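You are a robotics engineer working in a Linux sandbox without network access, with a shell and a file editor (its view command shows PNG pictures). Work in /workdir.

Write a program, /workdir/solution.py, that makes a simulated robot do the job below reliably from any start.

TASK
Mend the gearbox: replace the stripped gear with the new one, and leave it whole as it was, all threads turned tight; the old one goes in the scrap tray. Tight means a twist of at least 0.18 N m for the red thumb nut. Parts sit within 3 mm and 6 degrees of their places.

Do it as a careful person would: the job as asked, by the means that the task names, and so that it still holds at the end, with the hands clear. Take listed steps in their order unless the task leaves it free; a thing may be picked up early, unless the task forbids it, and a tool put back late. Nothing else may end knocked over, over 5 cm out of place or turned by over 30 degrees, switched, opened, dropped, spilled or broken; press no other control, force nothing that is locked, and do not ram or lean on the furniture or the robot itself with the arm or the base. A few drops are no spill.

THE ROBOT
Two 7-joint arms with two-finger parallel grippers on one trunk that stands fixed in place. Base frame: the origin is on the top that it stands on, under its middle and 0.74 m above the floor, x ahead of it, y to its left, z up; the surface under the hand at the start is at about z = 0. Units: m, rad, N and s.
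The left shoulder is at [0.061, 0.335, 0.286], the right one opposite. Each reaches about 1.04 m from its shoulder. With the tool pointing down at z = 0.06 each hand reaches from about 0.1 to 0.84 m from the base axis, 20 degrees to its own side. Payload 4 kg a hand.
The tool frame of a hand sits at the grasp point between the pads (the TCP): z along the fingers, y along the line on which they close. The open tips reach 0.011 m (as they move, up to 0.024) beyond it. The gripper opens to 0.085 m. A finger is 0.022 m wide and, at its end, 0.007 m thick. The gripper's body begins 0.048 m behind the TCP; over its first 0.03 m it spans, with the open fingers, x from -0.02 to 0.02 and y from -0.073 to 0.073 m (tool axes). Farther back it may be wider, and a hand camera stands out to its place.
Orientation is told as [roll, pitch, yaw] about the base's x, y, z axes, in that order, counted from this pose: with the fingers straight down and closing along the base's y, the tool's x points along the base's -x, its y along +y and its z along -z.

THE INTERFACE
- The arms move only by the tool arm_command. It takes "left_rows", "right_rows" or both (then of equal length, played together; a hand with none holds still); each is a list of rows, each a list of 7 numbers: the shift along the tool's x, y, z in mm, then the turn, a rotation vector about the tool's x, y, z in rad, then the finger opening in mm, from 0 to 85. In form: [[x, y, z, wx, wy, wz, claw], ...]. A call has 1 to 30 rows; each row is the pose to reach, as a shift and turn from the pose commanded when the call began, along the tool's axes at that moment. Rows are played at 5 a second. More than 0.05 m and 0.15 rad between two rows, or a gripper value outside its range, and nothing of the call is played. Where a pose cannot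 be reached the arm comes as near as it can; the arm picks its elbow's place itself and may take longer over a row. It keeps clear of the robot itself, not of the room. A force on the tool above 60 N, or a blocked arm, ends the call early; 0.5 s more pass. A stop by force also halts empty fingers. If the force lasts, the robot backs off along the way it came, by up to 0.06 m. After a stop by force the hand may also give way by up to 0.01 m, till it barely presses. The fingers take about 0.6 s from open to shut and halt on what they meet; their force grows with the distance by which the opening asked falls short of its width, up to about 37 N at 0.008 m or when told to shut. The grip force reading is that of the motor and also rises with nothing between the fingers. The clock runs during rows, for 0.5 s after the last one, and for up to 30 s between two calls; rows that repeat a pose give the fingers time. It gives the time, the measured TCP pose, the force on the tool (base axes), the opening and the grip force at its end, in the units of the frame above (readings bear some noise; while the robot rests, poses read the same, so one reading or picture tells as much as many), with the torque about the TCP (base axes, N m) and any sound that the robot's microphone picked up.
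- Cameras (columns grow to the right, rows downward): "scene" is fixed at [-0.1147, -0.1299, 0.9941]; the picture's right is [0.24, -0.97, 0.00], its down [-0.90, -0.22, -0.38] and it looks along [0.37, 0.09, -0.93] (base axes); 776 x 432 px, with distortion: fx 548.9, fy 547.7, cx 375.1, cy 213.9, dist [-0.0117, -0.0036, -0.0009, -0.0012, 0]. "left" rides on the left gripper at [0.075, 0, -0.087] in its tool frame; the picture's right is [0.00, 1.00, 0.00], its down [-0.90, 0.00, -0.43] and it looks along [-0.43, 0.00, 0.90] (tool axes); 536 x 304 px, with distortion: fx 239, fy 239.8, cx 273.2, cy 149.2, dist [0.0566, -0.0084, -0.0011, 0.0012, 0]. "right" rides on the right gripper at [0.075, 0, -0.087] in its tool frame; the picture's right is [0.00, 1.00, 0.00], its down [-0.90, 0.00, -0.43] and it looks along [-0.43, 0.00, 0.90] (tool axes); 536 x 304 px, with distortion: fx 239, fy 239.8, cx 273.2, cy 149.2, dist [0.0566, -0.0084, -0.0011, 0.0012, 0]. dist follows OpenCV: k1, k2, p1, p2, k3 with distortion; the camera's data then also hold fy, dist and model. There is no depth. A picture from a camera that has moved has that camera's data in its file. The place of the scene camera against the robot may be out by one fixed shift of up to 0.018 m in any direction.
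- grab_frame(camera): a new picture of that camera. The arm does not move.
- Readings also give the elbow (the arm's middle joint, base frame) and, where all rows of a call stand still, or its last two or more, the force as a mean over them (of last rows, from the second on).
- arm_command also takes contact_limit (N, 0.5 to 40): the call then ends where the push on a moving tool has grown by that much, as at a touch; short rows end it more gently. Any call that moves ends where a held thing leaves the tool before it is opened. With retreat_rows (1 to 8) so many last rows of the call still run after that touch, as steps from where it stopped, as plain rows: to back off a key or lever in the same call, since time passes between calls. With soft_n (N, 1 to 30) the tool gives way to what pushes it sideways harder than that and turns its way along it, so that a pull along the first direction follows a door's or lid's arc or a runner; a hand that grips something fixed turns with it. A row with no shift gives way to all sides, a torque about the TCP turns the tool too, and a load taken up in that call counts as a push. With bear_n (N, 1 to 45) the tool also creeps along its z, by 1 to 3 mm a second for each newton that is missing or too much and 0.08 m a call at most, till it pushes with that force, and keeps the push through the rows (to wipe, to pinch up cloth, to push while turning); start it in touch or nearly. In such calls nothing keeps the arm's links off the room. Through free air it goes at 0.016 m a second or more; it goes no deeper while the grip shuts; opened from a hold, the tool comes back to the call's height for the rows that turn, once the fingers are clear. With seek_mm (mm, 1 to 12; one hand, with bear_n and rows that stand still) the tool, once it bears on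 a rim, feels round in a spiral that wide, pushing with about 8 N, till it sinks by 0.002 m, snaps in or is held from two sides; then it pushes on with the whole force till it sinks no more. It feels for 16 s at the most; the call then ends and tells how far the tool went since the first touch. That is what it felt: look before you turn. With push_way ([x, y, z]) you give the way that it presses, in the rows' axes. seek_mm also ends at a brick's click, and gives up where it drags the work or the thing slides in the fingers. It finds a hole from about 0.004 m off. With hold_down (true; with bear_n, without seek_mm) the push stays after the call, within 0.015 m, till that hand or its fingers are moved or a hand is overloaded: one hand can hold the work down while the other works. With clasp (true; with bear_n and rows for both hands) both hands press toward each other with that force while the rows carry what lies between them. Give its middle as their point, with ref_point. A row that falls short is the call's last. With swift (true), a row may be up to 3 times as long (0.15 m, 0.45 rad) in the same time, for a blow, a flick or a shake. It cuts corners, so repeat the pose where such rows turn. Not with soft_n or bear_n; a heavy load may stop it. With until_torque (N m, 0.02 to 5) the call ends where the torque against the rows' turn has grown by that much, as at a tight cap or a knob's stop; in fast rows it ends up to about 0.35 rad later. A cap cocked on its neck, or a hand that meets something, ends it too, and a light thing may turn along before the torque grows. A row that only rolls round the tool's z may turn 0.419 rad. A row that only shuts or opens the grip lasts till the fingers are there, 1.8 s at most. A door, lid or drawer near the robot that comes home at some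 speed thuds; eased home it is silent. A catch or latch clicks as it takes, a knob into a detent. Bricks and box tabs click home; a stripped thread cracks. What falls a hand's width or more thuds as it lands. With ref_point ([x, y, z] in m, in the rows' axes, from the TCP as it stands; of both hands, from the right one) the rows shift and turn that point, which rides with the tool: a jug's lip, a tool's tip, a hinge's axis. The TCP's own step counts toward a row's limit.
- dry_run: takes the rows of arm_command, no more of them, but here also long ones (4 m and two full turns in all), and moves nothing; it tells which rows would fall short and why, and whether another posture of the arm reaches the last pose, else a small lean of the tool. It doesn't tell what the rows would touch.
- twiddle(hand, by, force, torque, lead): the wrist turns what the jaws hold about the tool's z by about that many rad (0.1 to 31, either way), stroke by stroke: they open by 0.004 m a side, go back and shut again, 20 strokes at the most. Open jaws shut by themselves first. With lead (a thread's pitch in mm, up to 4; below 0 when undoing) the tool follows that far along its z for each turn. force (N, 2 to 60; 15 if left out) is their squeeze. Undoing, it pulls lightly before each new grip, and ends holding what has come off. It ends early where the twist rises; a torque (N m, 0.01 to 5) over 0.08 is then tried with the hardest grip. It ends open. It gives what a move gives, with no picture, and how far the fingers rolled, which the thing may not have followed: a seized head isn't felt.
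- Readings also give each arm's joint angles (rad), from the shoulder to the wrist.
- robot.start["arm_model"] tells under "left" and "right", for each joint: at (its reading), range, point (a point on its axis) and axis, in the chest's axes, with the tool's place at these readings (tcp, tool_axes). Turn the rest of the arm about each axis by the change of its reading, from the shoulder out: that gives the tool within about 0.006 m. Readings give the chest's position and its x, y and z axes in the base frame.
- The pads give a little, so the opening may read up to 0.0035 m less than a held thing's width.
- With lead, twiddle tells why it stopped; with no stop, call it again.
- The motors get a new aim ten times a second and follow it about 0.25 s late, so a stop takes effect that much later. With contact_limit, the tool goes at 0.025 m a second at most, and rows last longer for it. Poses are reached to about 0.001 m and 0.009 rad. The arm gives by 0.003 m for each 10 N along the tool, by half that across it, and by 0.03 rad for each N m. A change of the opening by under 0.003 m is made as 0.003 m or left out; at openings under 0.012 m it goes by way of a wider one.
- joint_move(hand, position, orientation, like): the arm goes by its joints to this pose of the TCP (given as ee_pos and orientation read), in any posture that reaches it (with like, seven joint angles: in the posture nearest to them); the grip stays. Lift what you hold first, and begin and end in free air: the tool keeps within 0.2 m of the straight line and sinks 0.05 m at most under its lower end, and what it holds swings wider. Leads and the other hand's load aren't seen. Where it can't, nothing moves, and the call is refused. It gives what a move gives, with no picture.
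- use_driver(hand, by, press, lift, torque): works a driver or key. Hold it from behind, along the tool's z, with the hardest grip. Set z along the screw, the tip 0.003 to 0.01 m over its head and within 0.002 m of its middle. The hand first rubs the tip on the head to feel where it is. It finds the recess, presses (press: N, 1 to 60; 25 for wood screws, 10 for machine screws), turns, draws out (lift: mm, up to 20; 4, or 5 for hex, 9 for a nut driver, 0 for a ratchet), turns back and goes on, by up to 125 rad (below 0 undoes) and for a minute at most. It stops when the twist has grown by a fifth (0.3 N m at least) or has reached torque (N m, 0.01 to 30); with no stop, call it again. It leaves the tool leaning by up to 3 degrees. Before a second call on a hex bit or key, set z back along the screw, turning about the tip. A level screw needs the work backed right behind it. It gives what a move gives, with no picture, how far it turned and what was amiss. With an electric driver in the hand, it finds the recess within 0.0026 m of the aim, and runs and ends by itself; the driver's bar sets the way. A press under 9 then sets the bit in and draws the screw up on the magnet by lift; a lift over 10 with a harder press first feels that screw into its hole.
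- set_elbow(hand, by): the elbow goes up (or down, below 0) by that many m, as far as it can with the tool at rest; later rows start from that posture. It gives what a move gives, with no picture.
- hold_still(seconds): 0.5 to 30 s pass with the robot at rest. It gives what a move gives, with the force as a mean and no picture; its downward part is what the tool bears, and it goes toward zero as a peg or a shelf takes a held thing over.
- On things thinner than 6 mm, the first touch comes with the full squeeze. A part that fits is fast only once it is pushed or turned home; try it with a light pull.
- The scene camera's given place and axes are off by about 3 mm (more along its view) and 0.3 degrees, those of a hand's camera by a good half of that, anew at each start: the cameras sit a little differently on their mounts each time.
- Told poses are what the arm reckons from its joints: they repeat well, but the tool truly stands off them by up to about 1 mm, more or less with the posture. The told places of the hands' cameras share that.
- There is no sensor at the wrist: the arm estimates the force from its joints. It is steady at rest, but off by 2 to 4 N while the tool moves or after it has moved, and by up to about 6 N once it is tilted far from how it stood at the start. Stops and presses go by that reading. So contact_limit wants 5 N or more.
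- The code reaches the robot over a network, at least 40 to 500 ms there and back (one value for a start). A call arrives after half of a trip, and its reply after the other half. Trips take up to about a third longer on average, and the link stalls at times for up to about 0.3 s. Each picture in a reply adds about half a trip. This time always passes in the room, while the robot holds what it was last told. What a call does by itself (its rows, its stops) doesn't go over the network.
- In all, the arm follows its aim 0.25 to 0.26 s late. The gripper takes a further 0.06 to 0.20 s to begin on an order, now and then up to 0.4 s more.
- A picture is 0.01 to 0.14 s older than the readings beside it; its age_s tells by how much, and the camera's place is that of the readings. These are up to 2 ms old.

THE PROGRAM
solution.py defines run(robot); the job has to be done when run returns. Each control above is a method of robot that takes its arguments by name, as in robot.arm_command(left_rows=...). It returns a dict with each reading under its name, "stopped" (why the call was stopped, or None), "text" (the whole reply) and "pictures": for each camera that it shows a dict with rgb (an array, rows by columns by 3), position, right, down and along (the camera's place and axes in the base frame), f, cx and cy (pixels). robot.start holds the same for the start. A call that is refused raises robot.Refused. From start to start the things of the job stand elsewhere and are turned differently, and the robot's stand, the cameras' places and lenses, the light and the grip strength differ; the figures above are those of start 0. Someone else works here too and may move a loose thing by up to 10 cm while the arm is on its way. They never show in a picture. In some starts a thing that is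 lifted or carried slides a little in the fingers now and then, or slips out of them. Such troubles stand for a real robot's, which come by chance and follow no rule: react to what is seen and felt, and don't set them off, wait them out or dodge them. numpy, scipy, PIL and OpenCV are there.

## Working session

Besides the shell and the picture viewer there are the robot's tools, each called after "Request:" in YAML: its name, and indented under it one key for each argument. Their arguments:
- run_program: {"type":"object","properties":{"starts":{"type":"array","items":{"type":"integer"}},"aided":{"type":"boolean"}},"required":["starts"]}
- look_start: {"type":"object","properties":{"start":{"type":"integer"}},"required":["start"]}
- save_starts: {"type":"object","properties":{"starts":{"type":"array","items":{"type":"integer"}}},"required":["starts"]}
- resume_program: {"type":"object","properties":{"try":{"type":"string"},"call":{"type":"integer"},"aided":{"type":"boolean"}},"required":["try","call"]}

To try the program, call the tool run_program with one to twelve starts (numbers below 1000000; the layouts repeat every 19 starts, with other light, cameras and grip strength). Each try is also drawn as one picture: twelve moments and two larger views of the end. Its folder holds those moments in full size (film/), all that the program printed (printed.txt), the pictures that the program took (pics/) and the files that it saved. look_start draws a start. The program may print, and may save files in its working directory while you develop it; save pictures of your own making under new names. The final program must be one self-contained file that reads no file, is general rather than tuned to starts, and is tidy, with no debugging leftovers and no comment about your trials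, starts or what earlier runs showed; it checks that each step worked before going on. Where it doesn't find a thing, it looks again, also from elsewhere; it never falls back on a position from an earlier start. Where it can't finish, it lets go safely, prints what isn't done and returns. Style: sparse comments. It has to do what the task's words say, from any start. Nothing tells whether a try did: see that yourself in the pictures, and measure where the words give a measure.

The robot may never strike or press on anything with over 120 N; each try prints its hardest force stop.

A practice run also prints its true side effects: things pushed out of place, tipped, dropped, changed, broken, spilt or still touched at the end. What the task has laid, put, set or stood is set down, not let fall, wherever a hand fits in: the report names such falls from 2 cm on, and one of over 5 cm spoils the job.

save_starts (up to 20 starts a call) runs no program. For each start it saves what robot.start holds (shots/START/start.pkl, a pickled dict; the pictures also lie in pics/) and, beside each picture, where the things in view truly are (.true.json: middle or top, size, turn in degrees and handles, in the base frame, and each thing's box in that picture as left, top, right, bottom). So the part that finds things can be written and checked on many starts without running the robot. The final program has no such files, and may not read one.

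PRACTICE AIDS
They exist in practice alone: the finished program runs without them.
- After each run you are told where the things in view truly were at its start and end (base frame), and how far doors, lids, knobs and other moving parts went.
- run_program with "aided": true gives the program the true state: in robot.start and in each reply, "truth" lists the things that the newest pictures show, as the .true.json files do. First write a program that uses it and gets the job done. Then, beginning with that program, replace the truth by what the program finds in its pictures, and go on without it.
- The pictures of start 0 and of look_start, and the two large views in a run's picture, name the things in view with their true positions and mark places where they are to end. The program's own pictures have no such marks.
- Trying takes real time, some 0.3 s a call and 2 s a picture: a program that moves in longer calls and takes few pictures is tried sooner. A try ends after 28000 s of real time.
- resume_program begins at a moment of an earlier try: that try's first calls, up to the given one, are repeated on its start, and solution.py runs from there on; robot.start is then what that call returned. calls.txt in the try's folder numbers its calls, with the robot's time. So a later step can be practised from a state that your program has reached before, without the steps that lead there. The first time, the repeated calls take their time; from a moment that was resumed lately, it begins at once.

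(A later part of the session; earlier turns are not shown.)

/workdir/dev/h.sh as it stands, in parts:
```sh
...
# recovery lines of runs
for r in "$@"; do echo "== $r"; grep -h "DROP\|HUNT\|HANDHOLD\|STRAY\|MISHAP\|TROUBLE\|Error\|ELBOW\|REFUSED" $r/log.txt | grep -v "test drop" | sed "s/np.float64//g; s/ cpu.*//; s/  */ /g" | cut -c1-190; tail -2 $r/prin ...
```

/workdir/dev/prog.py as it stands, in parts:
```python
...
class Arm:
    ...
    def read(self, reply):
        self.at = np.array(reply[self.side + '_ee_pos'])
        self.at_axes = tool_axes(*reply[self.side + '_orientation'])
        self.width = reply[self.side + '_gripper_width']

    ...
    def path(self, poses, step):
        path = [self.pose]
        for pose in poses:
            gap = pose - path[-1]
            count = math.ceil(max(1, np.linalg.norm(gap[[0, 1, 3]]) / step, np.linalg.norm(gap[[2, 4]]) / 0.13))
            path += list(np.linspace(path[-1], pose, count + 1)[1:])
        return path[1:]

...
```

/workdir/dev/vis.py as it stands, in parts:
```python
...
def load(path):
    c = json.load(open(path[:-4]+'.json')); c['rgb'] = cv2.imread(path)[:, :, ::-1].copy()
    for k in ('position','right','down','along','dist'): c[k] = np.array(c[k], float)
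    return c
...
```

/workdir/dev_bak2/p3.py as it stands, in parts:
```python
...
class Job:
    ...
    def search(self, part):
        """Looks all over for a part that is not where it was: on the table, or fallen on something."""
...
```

```bash
cd /workdir; cat dev/data.py; ls runs | tail -12; for r in runs/030_*; do echo $r; ls $r | tr '\n' ' ' | cut -c1-600; echo; done; for r in runs/030_*; do grep -h "HUNT" $r/log.txt | sed "s/np.float64//g; s/ cpu.*//; s/  */ /g" | cut -c1-170 | awk '{print NR": "$0}' | head -42; done
```

```text
import sys,glob,re; sys.path.insert(0,'dev')
from vis import load
from pic import pic
from p1 import *
np.set_printoptions(suppress=True,precision=2,linewidth=200)
def nums(s): return [float(x) for x in re.findall(r'-?\d+\.?\d*(?:e-?\d+)?',s)]
def context(run):
    log=open(run+'/log.txt').read().split('\n')
    l=[x for x in log if 'measure_gearbox' in x][0]; v=nums(l.split('None')[1]); mount=np.array(v[:6])/1000; box=v[10:13]
    g=[int(l.split()[0]) for l in open(run+'/calls.txt') if l.strip().endswith('grab_frame')]
    tint=table_tint([View(load(pic(run,n))) for n in g[:3]],rectangle(0.23,0.115,0),box)
    return log,mount,tint,box
def fits(run,pattern,name):
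    log,mount,tint,box=context(run)
    for l in log:
        if re.search(pattern,l):
            n=int(l[1:].split()[0]); p=np.array(nums(l.split('[')[2].split(']')[0])); z=float(l.split(' z ')[1].split()[0])
            m=re.search(r"\('%s[a-z ]*', (\[[^)]*)\)"%name,l)
            if m:
                t=nums(m.group(1)); yield n,View(load(pic(run,n)),mount,tint),p,z,np.array([p[0]-t[0]/1000,p[1]-t[1]/1000,p[2]+wrap(np.radians(t[3])-p[2],PI)]),t[2]
027_start8
027_start9
028_start100
028_start102
028_start106
028_start114
029_start0
029_start2
029_start3
030_start0
030_start2
030_start3
runs/030_start0
calls.txt film film.png hunt01.pkl hunt02.pkl hunt03.pkl hunt04.pkl hunt05.pkl hunt06.pkl hunt07.pkl hunt08.pkl hunt09.pkl hunt10.pkl hunt11.pkl hunt12.pkl hunt13.pkl hunt14.pkl hunt15.pkl hunt16.pkl hunt17.pkl hunt18.pkl hunt19.pkl hunt20.pkl hunt21.pkl hunt22.pkl hunt23.pkl hunt24.pkl log.txt pics printed.txt solution.py 

runs/030_start2
calls.txt film film.png hunt01.pkl hunt02.pkl hunt03.pkl hunt04.pkl hunt05.pkl hunt06.pkl hunt07.pkl hunt08.pkl hunt09.pkl hunt10.pkl hunt11.pkl hunt12.pkl hunt13.pkl hunt14.pkl hunt15.pkl hunt16.pkl hunt17.pkl hunt18.pkl hunt19.pkl hunt20.pkl hunt21.pkl hunt22.pkl hunt23.pkl hunt24.pkl hunt25.pkl hunt26.pkl hunt27.pkl hunt28.pkl hunt29.pkl hunt30.pkl hunt31.pkl hunt32.pkl hunt33.pkl hunt34.pkl hunt35.pkl hunt36.pkl hunt37.pkl hunt38.pkl hunt39.pkl hunt40.pkl hunt41.pkl hunt42.pkl hunt43.pkl hunt44.pkl hunt45.pkl hunt46.pkl hunt47.pkl hunt48.pkl hunt49.pkl hunt50.pkl hunt51.pkl hunt52.pkl hunt

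runs/030_start3
calls.txt film film.png hunt01.pkl hunt02.pkl hunt03.pkl hunt04.pkl hunt05.pkl hunt06.pkl hunt07.pkl hunt08.pkl hunt09.pkl hunt10.pkl hunt11.pkl hunt12.pkl hunt13.pkl hunt14.pkl log.txt pics printed.txt solution.py 

1: [99 194] HUNT wide first nut [ 0.119 -0.0604 0.011 ] lean 163 az 125 score 1.17 truth [([0.119, -0.061, 0.008], -85.0, 0)] err [0. 0.6 3. ]
2: [110 217] HUNT near first nut [ 0.1169 -0.0612 0.0099] lean 27 az -5 score 0.96 truth [([0.119, -0.061, 0.008], -85.0, 0)] err [-2.1 -0.2 1.9]
3: [133 259] HUNT near first nut [ 0.2848 -0.059 0.0101] lean 31 az -156 score 1.08 truth [([0.283, -0.06, 0.008], -149.0, 0)] err [1.8 1. 2.1]
4: [158 306] HUNT near first nut [ 0.0961 -0.0629 0.0098] lean 26 az -157 score 0.91 truth [([0.094, -0.063, 0.008], 114.0, 0)] err [2.1 0.1 1.8]
5: [195 388] HUNT near first nut [ 0.1036 -0.1305 0.0098] lean 25 az 12 score 1.02 truth [([0.106, -0.13, 0.008], -67.0, 0)] err [-2.4 -0.5 1.8]
6: [223 428] HUNT near first nut [ 0.2739 -0.0726 0.0101] lean 30 az -126 score 1.02 truth [([0.273, -0.074, 0.008], -93.0, 0)] err [0.9 1.4 2.1]
7: [241 458] HUNT wide first nut [ 0.2739 -0.0734 0.0108] lean 163 az 49 score 1.17 truth [([0.273, -0.074, 0.008], -90.0, 0)] err [0.9 0.6 2.8]
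8: [254 476] HUNT near first nut [ 0.2742 -0.0726 0.01 ] lean 29 az -113 score 1.12 truth [([0.273, -0.074, 0.008], -90.0, 0)] err [1.2 1.4 2. ]
9: [281 526] HUNT near first nut [ 0.1208 -0.1084 0.0098] lean 25 az 3 score 0.99 truth [([0.123, -0.108, 0.008], 59.0, 0)] err [-2.2 -0.4 1.8]
10: [309 567] HUNT near first nut [ 0.2741 -0.0731 0.0101] lean 30 az -126 score 1.05 truth [([0.273, -0.074, 0.008], 44.0, 0)] err [1.1 0.9 2.1]
11: [342 619] HUNT near first nut [ 0.1003 -0.1143 0.0099] lean 27 az -8 score 0.93 truth [([0.102, -0.114, 0.008], -150.0, 0)] err [-1.7 -0.3 1.9]
12: [369 660] HUNT near first nut [ 0.2766 -0.0657 0.01 ] lean 29 az 37 score 1.05 truth [([0.279, -0.064, 0.008], 143.0, 0)] err [-2.4 -1.7 2. ]
13: [399 710] HUNT near first nut [ 0.1234 -0.1167 0.0097] lean 23 az 13 score 1.04 truth [([0.125, -0.116, 0.008], 108.0, 0)] err [-1.6 -0.7 1.7]
14: [427 753] HUNT near first nut [ 0.2737 -0.0731 0.0101] lean 30 az -126 score 1.03 truth [([0.272, -0.074, 0.008], 80.0, 0)] err [1.7 0.9 2.1]
15: [459 803] HUNT near first nut [ 0.104 -0.1118 0.0098] lean 26 az -11 score 0.95 truth [([0.106, -0.112, 0.008], -111.0, 0)] err [-2. 0.2 1.8]
16: [486 845] HUNT near first nut [ 0.2727 -0.071 0.0102] lean 32 az -123 score 1.04 truth [([0.271, -0.072, 0.008], -119.0, 0)] err [1.7 1. 2.2]
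17: [513 891] HUNT near first nut [ 0.121 -0.1072 0.0098] lean 25 az 3 score 1.01 truth [([0.123, -0.107, 0.008], 42.0, 0)] err [-2. -0.2 1.8]
18: [541 932] HUNT near first nut [ 0.2833 -0.0627 0.0099] lean 27 az -124 score 1.09 truth [([0.282, -0.064, 0.008], -35.0, 0)] err [1.3 1.3 1.9]
19: [568 974] HUNT near first nut [ 0.109 -0.0973 0.0096] lean 22 az -129 score 0.99 truth [([0.108, -0.098, 0.008], -106.0, 0)] err [1. 0.7 1.6]
20: [595 1015] HUNT near first nut [ 0.2823 -0.0591 0.01 ] lean 29 az -120 score 1.10 truth [([0.281, -0.06, 0.008], -52.0, 0)] err [1.3 0.9 2. ]
21: [623 1065] HUNT near first nut [ 0.2734 -0.0707 0.0101] lean 31 az -123 score 1.03 truth [([0.272, -0.072, 0.008], 54.0, 0)] err [1.4 1.3 2.1]
22: [655 1116] HUNT near first nut [ 0.1027 -0.1103 0.0098] lean 26 az -13 score 0.92 truth [([0.105, -0.11, 0.008], -139.0, 0)] err [-2.3 -0.3 1.8]
23: [682 1158] HUNT near first nut [ 0.2872 -0.0612 0.01 ] lean 29 az -124 score 1.09 truth [([0.286, -0.062, 0.008], 162.0, 0)] err [1.2 0.8 2. ]
24: [723 1208] HUNT near first nut [ 0.0985 -0.0643 0.0079] lean 4 az 151 score 0.94 truth [([0.098, -0.064, 0.008], 32.0, 0)] err [ 0.5 -0.3 -0.1]
1: [99 221] HUNT wide first nut [ 0.1735 -0.0411 0.0468] lean 21 az 111 score 1.11 truth [([0.173, -0.041, 0.051], -27.0, 0)] err [ 0.5 -0.1 -4.2]
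2: [109 244] HUNT near first nut [ 0.1709 -0.0415 0.0513] lean 28 az 18 score 1.09 truth [([0.173, -0.041, 0.051], -27.0, 0)] err [-2.1 -0.5 0.3]
3: [134 307] HUNT near first nut [ 0.1214 -0.1159 0.0096] lean 23 az 12 score 1.02 truth [([0.124, -0.115, 0.008], -46.0, 0)] err [-2.6 -0.9 1.6]
4: [151 346] HUNT wide first nut [ 0.1352 -0.0607 0.0095] lean 171 az 101 score 1.04 truth [([0.135, -0.06, 0.008], -115.0, 180)] err [ 0.2 -0.7 1.5]
5: [161 370] HUNT near first nut [ 0.1353 -0.0602 0.008 ] lean 178 az 5 score 0.94 truth [([0.135, -0.06, 0.008], -115.0, 180)] err [ 0.3 -0.2 -0. ]
6: [187 430] HUNT near first nut [ 0.1129 -0.1146 0.0079] lean 178 az 126 score 0.89 truth [([0.113, -0.114, 0.008], -123.0, 180)] err [-0.1 -0.6 -0.1]
7: [215 502] HUNT near first nut [ 0.0987 -0.1339 0.0131] lean 92 az -1 score 0.95 truth [([0.099, -0.133, 0.013], 90.0, 90)] err [-0.3 -0.9 0.1]
8: [240 562] HUNT near first nut [ 0.1105 -0.1166 0.0098] lean 26 az 9 score 1.00 truth [([0.113, -0.116, 0.008], 176.0, 0)] err [-2.5 -0.6 1.8]
9: [265 616] HUNT near first nut [ 0.1002 -0.0768 0.0078] lean 2 az 94 score 0.95 truth [([0.1, -0.076, 0.008], -119.0, 0)] err [ 0.2 -0.8 -0.2]
10: [340 788] HUNT wide second nut [ 0.1048 -0.1331 0.0104] lean 166 az 142 score 1.27 truth [([0.105, -0.133, 0.008], -93.0, 0)] err [-0.2 -0.1 2.4]
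11: [350 811] HUNT near second nut [ 0.1029 -0.1334 0.0097] lean 25 az 6 score 0.97 truth [([0.105, -0.133, 0.008], -93.0, 0)] err [-2.1 -0.4 1.7]
12: [375 862] HUNT near second nut [ 0.1195 -0.1463 0.0096] lean 22 az 10 score 1.00 truth [([0.121, -0.145, 0.008], -115.0, 0)] err [-1.5 -1.3 1.6]
13: [399 911] HUNT near second nut [ 0.1218 -0.1441 0.0094] lean 20 az 7 score 0.98 truth [([0.124, -0.143, 0.008], -94.0, 0)] err [-2.2 -1.1 1.4]
14: [416 945] HUNT wide cover [ 0.1897 -0.0892 0.0327] lean 171 az 72 score 0.70 truth [([0.19, -0.096, 0.028], -90.0, 0)] err [-0.3 6.8 4.7]
15: [425 968] HUNT near cover [ 0.1907 -0.0962 0.0278] lean 1 az -20 score 0.63 truth [([0.19, -0.096, 0.028], -90.0, 0)] err [ 0.7 -0.2 -0.2]
16: [425 968] HUNT wide cover [ 0.1965 -0.1012 0.0606] lean 161 az -174 score 0.68 truth [([0.19, -0.096, 0.028], -90.0, 0)] err [ 6.5 -5.2 32.6]
17: [436 997] HUNT near cover [ 0.1912 -0.0975 0.0571] lean 179 az 125 score 0.61 truth [([0.19, -0.096, 0.028], -90.0, 0)] err [ 1.2 -1.5 29.1]
18: [447 1021] HUNT wide cover [ 0.214 -0.1069 0.0365] lean 95 az 180 score 0.58 truth [([0.19, -0.096, 0.028], -90.0, 0)] err [ 24. -10.9 8.5]
19: [456 1048] HUNT near cover [ 0.1906 -0.0964 0.0278] lean 2 az -31 score 0.64 truth [([0.19, -0.096, 0.028], -90.0, 0)] err [ 0.6 -0.4 -0.2]
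20: [456 1048] HUNT wide cover [ 0.214 -0.0712 0.0369] lean 95 az -180 score 0.52 truth [([0.19, -0.096, 0.028], -90.0, 0)] err [24. 24.8 8.9]
21: [468 1083] HUNT near cover [ 0.1944 -0.0825 0.0449] lean 170 az -50 score 0.52 truth [([0.19, -0.096, 0.028], -90.0, 0)] err [ 4.4 13.5 16.9]
22: [491 1135] HUNT near cover [ 0.2901 -0.031 0.0236] lean 18 az -169 score 0.83 truth [([0.29, -0.031, 0.025], -78.0, 23)] err [ 0.1 0. -1.4]
23: [520 1192] HUNT wide new gear [ 0.1632 -0.1175 0.05 ] lean 84 az 180 score 1.03 truth [([0.316, -0.052, 0.01], -77.0, 0)] err [-152.8 -65.5 40. ]
24: [529 1213] HUNT near new gear [ 0.1716 -0.0975 0.0247] lean 96 az 0 score 0.68 truth [([0.316, -0.052, 0.01], -77.0, 0)] err [-144.4 -45.5 14.7]
25: [529 1213] HUNT wide new gear [ 0.2197 -0.0867 0.0542] lean 87 az -0 score 1.01 truth [([0.316, -0.052, 0.01], -77.0, 0)] err [-96.3 -34.7 44.2]
26: [539 1238] HUNT near new gear [ 0.2071 -0.0953 0.0196] lean 109 az -180 score 0.73 truth [([0.316, -0.052, 0.01], -77.0, 0)] err [-108.9 -43.3 9.6]
27: [557 1273] HUNT near new gear [ 0.1752 -0.0947 0.0204] lean 113 az 0 score 0.71 truth [([0.316, -0.052, 0.01], -77.0, 0)] err [-140.8 -42.7 10.4]
28: [573 1307] HUNT near new gear [ 0.2053 -0.0953 0.0157] lean 124 az -179 score 0.71 truth [([0.316, -0.052, 0.01], -77.0, 0)] err [-110.7 -43.3 5.7]
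29: [591 1344] HUNT near new gear [ 0.2061 -0.0942 0.0185] lean 117 az 180 score 0.72 truth [([0.316, -0.052, 0.01], -77.0, 0)] err [-109.9 -42.2 8.5]
30: [606 1375] HUNT near new gear [ 0.2061 -0.0948 0.0186] lean 116 az 180 score 0.71 truth [([0.316, -0.052, 0.01], -77.0, 0)] err [-109.9 -42.8 8.6]
31: [622 1407] HUNT near new gear [ 0.2058 -0.0949 0.019 ] lean 116 az -180 score 0.71 truth [([0.316, -0.052, 0.01], -77.0, 0)] err [-110.2 -42.9 9. ]
32: [638 1439] HUNT near new gear [ 0.206 -0.0948 0.0187] lean 116 az -180 score 0.71 truth [([0.316, -0.052, 0.01], -77.0, 0)] err [-110. -42.8 8.7]
33: [654 1472] HUNT near new gear [ 0.206 -0.0944 0.0188] lean 116 az -179 score 0.72 truth [([0.316, -0.052, 0.01], -77.0, 0)] err [-110. -42.4 8.8]
34: [671 1507] HUNT near new gear [ 0.2062 -0.0944 0.0182] lean 116 az -180 score 0.73 truth [([0.316, -0.052, 0.01], -77.0, 0)] err [-109.8 -42.4 8.2]
35: [687 1538] HUNT near new gear [ 0.206 -0.0947 0.0183] lean 116 az -180 score 0.73 truth [([0.316, -0.052, 0.01], -77.0, 0)] err [-110. -42.7 8.3]
36: [703 1570] HUNT near new gear [ 0.2065 -0.0953 0.0176] lean 116 az -180 score 0.72 truth [([0.316, -0.052, 0.01], -77.0, 0)] err [-109.5 -43.3 7.6]
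37: [721 1603] HUNT near new gear [ 0.2052 -0.0953 0.0205] lean 116 az -180 score 0.70 truth [([0.316, -0.052, 0.01], -77.0, 0)] err [-110.8 -43.3 10.5]
38: [728 1618] HUNT wide new gear [ 0.1635 -0.121 0.0502] lean 85 az -179 score 1.04 truth [([0.316, -0.052, 0.01], -77.0, 0)] err [-152.5 -69. 40.2]
39: [737 1640] HUNT near new gear [ 0.1736 -0.0959 0.0186] lean 110 az 0 score 0.69 truth [([0.316, -0.052, 0.01], -77.0, 0)] err [-142.4 -43.9 8.6]
40: [737 1640] HUNT wide new gear [ 0.2203 -0.0855 0.0529] lean 87 az -1 score 1.02 truth [([0.316, -0.052, 0.01], -77.0, 0)] err [-95.7 -33.5 42.9]
41: [747 1664] HUNT near new gear [ 0.2076 -0.1038 0.0185] lean 109 az 180 score 0.71 truth [([0.316, -0.052, 0.01], -77.0, 0)] err [-108.4 -51.8 8.5]
42: [765 1699] HUNT near new gear [ 0.2061 -0.0945 0.0189] lean 115 az -180 score 0.72 truth [([0.316, -0.052, 0.01], -77.0, 0)] err [-109.9 -42.5 8.9]
1: [99 180] HUNT wide first nut [ 0.2001 -0.0018 0.0076] lean 1 az -163 score 1.32 truth [([0.2, -0.002, 0.008], -29.0, 0)] err [ 0.1 0.2 -0.4]
2: [109 199] HUNT near first nut [ 0.1978 -0.003 0.01 ] lean 27 az 27 score 1.11 truth [([0.2, -0.002, 0.008], -29.0, 0)] err [-2.2 -1. 2. ]
3: [132 238] HUNT near first nut [ 0.2262 -0.0156 0.0098] lean 26 az -64 score 1.04 truth [([0.227, -0.017, 0.008], -88.0, 0)] err [-0.8 1.4 1.8]
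4: [156 280] HUNT near first nut [ 0.2242 -0.0095 0.0101] lean 30 az -66 score 1.06 truth [([0.225, -0.011, 0.008], -39.0, 0)] err [-0.8 1.5 2.1]
5: [180 323] HUNT near first nut [ 0.2259 -0.009 0.0099] lean 27 az -67 score 1.03 truth [([0.227, -0.011, 0.008], 11.0, 0)] err [-1.1 2. 1.9]
6: [204 366] HUNT near first nut [ 0.2252 -0.0092 0.01 ] lean 29 az -68 score 1.05 truth [([0.226, -0.011, 0.008], 63.0, 0)] err [-0.8 1.8 2. ]
7: [217 388] HUNT wide first nut [ 0.2241 -0.0079 0.0078] lean 3 az 168 score 1.29 truth [([0.224, -0.008, 0.008], 65.0, 0)] err [ 0.1 0.1 -0.2]
8: [227 407] HUNT near first nut [ 0.226 -0.0066 0.01 ] lean 28 az -157 score 1.09 truth [([0.224, -0.008, 0.008], 65.0, 0)] err [2. 1.4 2. ]
9: [252 447] HUNT near first nut [ 0.2379 -0.0168 0.0101] lean 30 az -67 score 1.06 truth [([0.239, -0.019, 0.008], -77.0, 0)] err [-1.1 2.2 2.1]
10: [311 553] HUNT near first nut [ 0.1358 -0.2082 0.0097] lean 23 az 15 score 1.01 truth [([0.138, -0.208, 0.008], -31.0, 0)] err [-2.2 -0.2 1.7]
11: [335 595] HUNT near first nut [ 0.2212 -0.0111 0.0098] lean 26 az 27 score 1.01 truth [([0.224, -0.01, 0.008], -61.0, 0)] err [-2.8 -1.1 1.8]
12: [359 638] HUNT near first nut [0.1763 0.0884 0.0097] lean 23 az 20 score 1.01 truth [([0.179, 0.089, 0.008], -13.0, 0)] err [-2.7 -0.6 1.7]
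13: [383 679] HUNT near first nut [ 0.2224 -0.0136 0.0098] lean 27 az 30 score 1.02 truth [([0.225, -0.013, 0.008], -64.0, 0)] err [-2.6 -0.6 1.8]
14: [413 741] HUNT near first nut [ 0.0896 -0.2455 0.0096] lean 22 az 139 score 1.11 truth [([0.088, -0.244, 0.008], 54.0, 0)] err [ 1.6 -1.5 1.6]
```

```bash
cd /workdir; python3 - <<'E'
import glob,re
for r in sorted(glob.glob('runs/0[12]*_start*'))+sorted(glob.glob('runs/030*')):
    try: L=open(r+'/log.txt').read().split('\n')
    except: continue
    last=None; out=[]
    for l in L:
        m=re.search(r"\('new gea', \[([^\]]*)\]",l)
        if m:
            p=[float(x) for x in m.group(1).split(',')]
            n=l[1:].split(']')[0]
            if last and abs(p[0]-last[0][0])+abs(p[1]-last[0][1])>0.015 and p[2]<0.012: out.append('%s %s -> %s %s'%(last[1],last[0],n,p))
            last=(p,n)
    if out: print(r,out)
    for l in L:
        if 'MISHAP' in l and ('not where' in l): print('   ',r,l[:120])
E
sed -n 1,60p runs/030_start2/log.txt | grep "fit pale" | cut -c1-150; cat dev/vis.py | head -20
```

```text
runs/018_start0 ['12 25 [-1.0, -2.0] -> 92 189 [0.112, 0.124, 0.01]']
[12 27]   fit pale z 0.0070 [ 0.261 -0.118  0.   ] score 1.46 moved [ 71. -78.] [('new gea', [3.0, -4.0], 0.01, -82.0, 0)]
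import json, numpy as np, cv2
def load(path):
    c = json.load(open(path[:-4]+'.json')); c['rgb'] = cv2.imread(path)[:, :, ::-1].copy()
    for k in ('position','right','down','along','dist'): c[k] = np.array(c[k], float)
    return c
def KR(c):
    return np.array([[c['f'],0,c['cx']],[0,c['fy'],c['cy']],[0,0,1]]), np.array([c['right'],c['down'],c['along']])
def ray(c, uv):
    K,R = KR(c); n = cv2.undistortPoints(np.array(uv,float).reshape(-1,1,2),K,c['dist']).reshape(-1,2)
    d = np.c_[n,np.ones(len(n))] @ R
    return d/np.linalg.norm(d,axis=1)[:,None]
def onz(c, uv, z):
    d = ray(c,uv); return c['position'] + d*((z-c['position'][2])/d[:,2])[:,None]
def proj(c, P):
    K,R = KR(c); X = (np.array(P,float).reshape(-1,3)-c['position']) @ R.T
    return cv2.projectPoints(X,np.zeros(3),np.zeros(3),K,c['dist'])[0].reshape(-1,2)
def tri(obs):
    A=np.zeros((3,3)); b=np.zeros(3)
    for c,uv in obs:
        d=ray(c,uv)[0]; M=np.eye(3)-np.outer(d,d); A+=M; b+=M@c['position']Traceback (most recent call last):
  File "<stdin>", line 11, in <module>
IndexError: list index out of range
```

```bash
cd /workdir; python3 - <<'E'
import glob,re
for r in sorted(glob.glob('runs/0[12]*_start*'))+sorted(glob.glob('runs/030*')):
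    try: L=open(r+'/log.txt').read().split('\n')
    except: continue
    last=None; out=[]
    for l in L:
        m=re.search(r"\('new gea', \[([^\]]*)\]",l)
        if m:
            p=[float(x) for x in m.group(1).split(',')]
            if len(p)<3: continue
            n=l[1:].split(']')[0]
            if last and abs(p[0]-last[0][0])+abs(p[1]-last[0][1])>0.015 and p[2]<0.012: out.append('%s %s -> %s %s'%(last[1],last[0],n,p))
            last=(p,n)
    if out: print(r,out)
    for l in L:
        if 'MISHAP' in l and ('not where' in l): print('   ',r,l[:120])
E
grep -n "new gea\|cover" runs/030_start2/log.txt | sed "s/np.float64//g" | grep -o "^[0-9]*:\[[0-9 ]*\] [a-zA-Z_]* [a-z ]*\|('new gea', [^)]*)\|('gearbox', [^)]*)" | tr '\n' ' ' | sed 's/ \([0-9]*:\[\)/\n\1/g' | head -40
```

```text
runs/019_start0 ['202 380 [0.112, 0.124, 0.01] -> 217 408 [0.265, -0.07, 0.01]']
runs/020_start1 ['195 380 [0.088, -0.241, 0.01] -> 211 414 [0.265, -0.101, 0.01]']
runs/020_start7 ['197 407 [0.107, 0.109, 0.01] -> 212 437 [0.191, -0.28, 0.01]']
runs/021_start10 ['198 377 [0.165, 0.142, 0.01] -> 213 402 [0.116, -0.041, 0.01]']
runs/021_start18 ['196 407 [0.131, 0.112, 0.01] -> 210 432 [0.265, -0.054, 0.01]']
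runs/021_start9 ['197 380 [0.138, 0.17, 0.01] -> 213 411 [0.144, -0.174, 0.01]']
runs/025_start7 ['198 409 [0.107, 0.109, 0.01] -> 216 442 [0.19, -0.28, 0.01]']
runs/030_start2 ['390 896 [0.258, -0.114, 0.01] -> 482 1119 [0.316, -0.052, 0.01]']
    runs/030_start2 [513 1181] MISHAP fitting the new gear : the new gear is not where it was
4:[12 27]   fit pale z  ('new gea', [3.0, -4.0], 0.01, -82.0, 0)
19:[25 57] free_place cover 
48:[122 277] let_go first nut  ('new gea', [0.258, -0.114, 0.01], -82.0, 0) ('gearbox', [0.19, -0.095, 0.028], -90.0, 0)
77:[174 403] let_go first nut  ('new gea', [0.258, -0.114, 0.01], -82.0, 0) ('gearbox', [0.19, -0.095, 0.028], -90.0, 0)
94:[203 473] let_go first nut  ('new gea', [0.258, -0.114, 0.01], -82.0, 0) ('gearbox', [0.19, -0.095, 0.028], -90.0, 0)
110:[228 533] let_go first nut  ('new gea', [0.258, -0.114, 0.01], -82.0, 0) ('gearbox', [0.19, -0.095, 0.028], -90.0, 0)
127:[255 598] let_go first nut  ('new gea', [0.258, -0.114, 0.01], -82.0, 0) ('gearbox', [0.19, -0.095, 0.028], -90.0, 0)
163:[365 842] let_go second nut  ('new gea', [0.258, -0.114, 0.01], -82.0, 0) ('gearbox', [0.19, -0.095, 0.028], -90.0, 0)
180:[390 896] let_go second nut  ('new gea', [0.258, -0.114, 0.01], -82.0, 0) ('gearbox', [0.19, -0.095, 0.028], -90.0, 0)
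190:[403 925] pick cover 
191:[405 928] free_place cover 
192:[409 935] DROP cover 
193:[409 935] MISHAP taking the cover off 
194:[416 945] HUNT wide cover 
198:[425 968] HUNT near cover 
199:[425 968] HUNT wide cover 
204:[436 997] HUNT near cover 
205:[447 1021] HUNT wide cover 
209:[456 1048] HUNT near cover 
210:[456 1048] HUNT wide cover 
216:[468 1083] HUNT near cover 
217:[469 1083] HANDHOLD cover 
223:[475 1104] free_place cover 
228:[482 1119] let_go cover  ('new gea', [0.316, -0.052, 0.01], -77.0, 0) ('gearbox', [0.29, -0.031, 0.025], -78.0, 23)
233:[491 1135] HUNT near cover 
234:[491 1135] set_right cover 
247:[507 1172] let_go stripped gear  ('new gea', [0.316, -0.052, 0.01], -77.0, 0) ('gearbox', [0.29, -0.031, 0.025], -78.0, 23)
253:[513 1181] MISHAP fitting the new gear 
254:[520 1192] HUNT wide new gear 
258:[529 1213] HUNT near new gear 
259:[529 1213] HUNT wide new gear 
263:[539 1238] HUNT near new gear 
265:[541 1238] HANDHOLD new gear 
272:[557 1273] HUNT near new gear 
273:[558 1273] HANDHOLD new gear 
280:[573 1307] HUNT near new gear 
281:[574 1307] HANDHOLD new gear 
289:[591 1344] HUNT near new gear 
290:[592 1344] HANDHOLD new gear 
298:[606 1375] HUNT near new gear 
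```

```bash
cd /workdir; sed -n 180,232p runs/030_start2/log.txt | sed "s/np.float64//g" | cut -c1-200; python3 - <<'E'
import pickle,sys
sys.path.insert(0,'dev')
import cv2, numpy as np
T=[]
for k,idx in ((14,(0,1,2)),(15,(0,1,2)),(18,(3,4,5)),(21,(0,1,2))):
    d=pickle.load(open('runs/030_start2/hunt%02d.pkl'%k,'rb'))
    T.append(np.hstack([d['views'][i][0]['rgb'][...,::-1] for i in idx]))
cv2.imwrite('pics/t.png',np.vstack(T))
E
```

```text
[390 896] let_go second nut [ 0.115  -0.145   0.5236] 0.0 -> None [('new gea', [0.258, -0.114, 0.01], -82.0, 0), ('gearbox', [0.19, -0.095, 0.028], -90.0, 0), ('red thu', [0.1, -0.076, 0.008], -119.0,
[390 896] put_down [ 0.115  -0.145   0.5236] 0.0 -> None  cpu 0.0
[392 900] travel [ 0.115  -0.145   0.0849  0.0737  0.    ] top 0.074 elbow [0.2338, 0.077, 0.573]
[395 905] travel [ 0.115  -0.145   1.6849  0.077   0.    ] top 0.077 elbow [0.158, 0.076, 0.6069]
[398 911] travel [ 0.115  -0.145   3.2849  0.0737  0.    ] top 0.077 elbow [0.082, 0.066, 0.613]
[399 911] HUNT near second nut [ 0.1218 -0.1441  0.0094] lean 20 az 7 score 0.98 truth [([0.124, -0.143, 0.008], -94.0, 0)] err [-2.2 -1.1  1.4] cpu 1.7
[399 911] set_right second nut -> None  cpu 11.8
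[401 919] travel [ 0.1905 -0.0952  1.5712  0.0875  0.    ] top 0.087 elbow [0.2, 0.1229, 0.624]
[402 923]   cmd {'contact_limit': 10} [0.1907, -0.0947, 0.0423] 1.567 f [0.5, -0.4, -0.1] tz -0.13 w 0.07 
[402 923] lower 0.042499999999999996 -> -0.0001999999999999988  cpu 0.0
[403 925] pick cover -> None (array([ 0.1906, -0.095 ,  1.5691,  0.0425,  0.    ]), 0.0548) cpu 0.4
[405 928] free_place cover -> [0.28   0.005  1.8326]  cpu 0.6
[409 935] DROP cover [ 0.1906 -0.0951  1.5678  0.1072  0.    ]
[409 935] MISHAP taking the cover off : test drop
[416 945] HUNT wide cover [ 0.1897 -0.0892  0.0327] lean 171 az 72 score 0.70 truth [([0.19, -0.096, 0.028], -90.0, 0)] err [-0.3  6.8  4.7] cpu 5.7
[418 958] travel [ 0.1899 -0.0887  0.2682  0.1602  0.    ] top 0.330 elbow [0.247, 0.1751, 0.63]
[421 963] travel [ 0.1899 -0.0887  1.8682  0.1602  0.    ] top 0.160 elbow [0.178, 0.1639, 0.654]
[424 968] travel [ 0.1899 -0.0887  3.4682  0.1602  0.    ] top 0.160 elbow [0.123, 0.1511, 0.662]
[425 968] HUNT near cover [ 0.1907 -0.0962  0.0278] lean 1 az -20 score 0.63 truth [([0.19, -0.096, 0.028], -90.0, 0)] err [ 0.7 -0.2 -0.2] cpu 3.9
[425 968] HUNT wide cover [ 0.1965 -0.1012  0.0606] lean 161 az -174 score 0.68 truth [([0.19, -0.096, 0.028], -90.0, 0)] err [ 6.5 -5.2 32.6] cpu 6.2
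[426 968] dry: left hand would fall short: row 23, 24 (row 23: the arm would meet the robot's body; short by 0.004 m and 0.908 rad; another posture of the arm reaches the last pose)
[429 987] travel [ 0.1955 -0.1013  0.5719  0.1886  0.    ] top 0.189 elbow [0.229, 0.177, 0.64]
[432 992] travel [ 0.1955 -0.1013  1.8719  0.1886  0.    ] top 0.189 elbow [0.177, 0.1697, 0.6572]
[435 997] travel [ 0.1955 -0.1013  3.4719  0.1886  0.    ] top 0.189 elbow [0.1251, 0.1571, 0.664]
[436 997] HUNT near cover [ 0.1912 -0.0975  0.0571] lean 179 az 125 score 0.61 truth [([0.19, -0.096, 0.028], -90.0, 0)] err [ 1.2 -1.5 29.1] cpu 4.4
[447 1021] HUNT wide cover [ 0.214  -0.1069  0.0365] lean 95 az 180 score 0.58 truth [([0.19, -0.096, 0.028], -90.0, 0)] err [ 24.  -10.9   8.5] cpu 12.2
[449 1038] travel [ 0.2108 -0.1069  0.2996  0.1757  0.    ] top 0.330 elbow [0.1592, 0.1529, 0.654]
[452 1043] travel [ 0.2108 -0.1069  1.8996  0.1757  0.    ] top 0.176 elbow [0.1049, 0.135, 0.6559]
[455 1048] travel [ 0.2108 -0.1069  3.4996  0.1757  0.    ] top 0.176 elbow [0.053, 0.112, 0.6461]
[456 1048] HUNT near cover [ 0.1906 -0.0964  0.0278] lean 2 az -31 score 0.64 truth [([0.19, -0.096, 0.028], -90.0, 0)] err [ 0.6 -0.4 -0.2] cpu 3.9
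[456 1048] HUNT wide cover [ 0.214  -0.0712  0.0369] lean 95 az -180 score 0.52 truth [([0.19, -0.096, 0.028], -90.0, 0)] err [24.  24.8  8.9] cpu 11.9
[457 1048] dry: left hand would fall short: row 23, 24 (row 23: the arm would meet the robot's body; short by 0.0 m and 0.873 rad; another posture of the arm reaches the last pose)
[458 1048] dry: left hand would fall short: row 21, 22, 23, 24 (row 21: the arm would meet the robot's body; short by 0.0 m and 0.873 rad; another posture of the arm reaches the last pose)
[461 1073] travel [ 0.2108 -0.0712  0.6262  0.1744  0.    ] top 0.176 elbow [0.1409, 0.1751, 0.6681]
[464 1078] travel [ 0.2108 -0.0712  1.9262  0.1744  0.    ] top 0.174 elbow [0.106, 0.1599, 0.6681]
[467 1083] travel [ 0.2108 -0.0712  3.5262  0.1744  0.    ] top 0.174 elbow [0.054, 0.1371, 0.6601]
[468 1083] HUNT near cover [ 0.1944 -0.0825  0.0449] lean 170 az -50 score 0.52 truth [([0.19, -0.096, 0.028], -90.0, 0)] err [ 4.4 13.5 16.9] cpu 3.9
[469 1083] HANDHOLD cover [ 0.1906 -0.0964  1.5732  0.0469  0.    ] open 0.068 last 0.0 cost 0.06 failed 0 cpu 0.3
[470 1094] travel [ 0.1906 -0.0964  1.5732  0.0969  0.    ] top 0.174 elbow [0.136, 0.1111, 0.6369]
[471 1098]   cmd {'contact_limit': 8} [0.1908, -0.0967, 0.0469] 1.574 f [-0.6, -0.9, 0.8] tz -0.05 w 0.068 
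[471 1098] lower 0.0468537066737654 -> 4.62933262345977e-05  cpu 0.0
[473 1102] comes_up -> True  cpu 0.0
[473 1102] STRAY_HOLD w 0.0553 offset [ 0.      0.     -0.0357] then [0.    0.    0.    0.036 0.   ] 0.0
[475 1104] free_place cover -> [ 0.28   -0.025   1.8326]  cpu 0.7
[477 1110] travel [ 0.28   -0.025   1.8326  0.0904  0.    ] top 0.112 elbow [0.1759, 0.1429, 0.6451]
[478 1114]   cmd {'contact_limit': 6} [0.2803, -0.0248, 0.0554] 1.829 f [0.7, -0.7, 1.2] tz -0.1 w 0.0553 stopped in row 14 (left hand): the force on the tool changed by as much as was asked; the comm
[479 1116]   cmd {'contact_limit': 6} [0.2801, -0.0252, 0.0553] 1.829 f [-0.4, -0.3, 1.8] tz -0.01 w 0.0553 stopped in row 3 (left hand): the force on the tool changed by as much as was asked; the com
[479 1116] lower 0.03574101651274987 -> 0.01955898348725013  cpu 0.0
[482 1119] let_go cover [ 0.28   -0.025   1.8326] 0.0 -> None [('new gea', [0.316, -0.052, 0.01], -77.0, 0), ('gearbox', [0.29, -0.031, 0.025], -78.0, 23), ('red thu', [0.1, -0.076, 0.008], -119.0, 0)
[482 1119] put_down [ 0.28   -0.025   1.8326] 0.0 -> None  cpu 0.6
[484 1124] travel [ 0.2801 -0.025   0.5195  0.1367  0.    ] top 0.137 elbow [0.202, 0.1949, 0.658]
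[487 1129] travel [ 0.2801 -0.025   2.1195  0.1367  0.    ] top 0.137 elbow [0.153, 0.166, 0.6621]
[490 1135] travel [ 0.2801 -0.025   3.7195  0.1367  0.    ] top 0.137 elbow [0.1031, 0.1311, 0.654]
```

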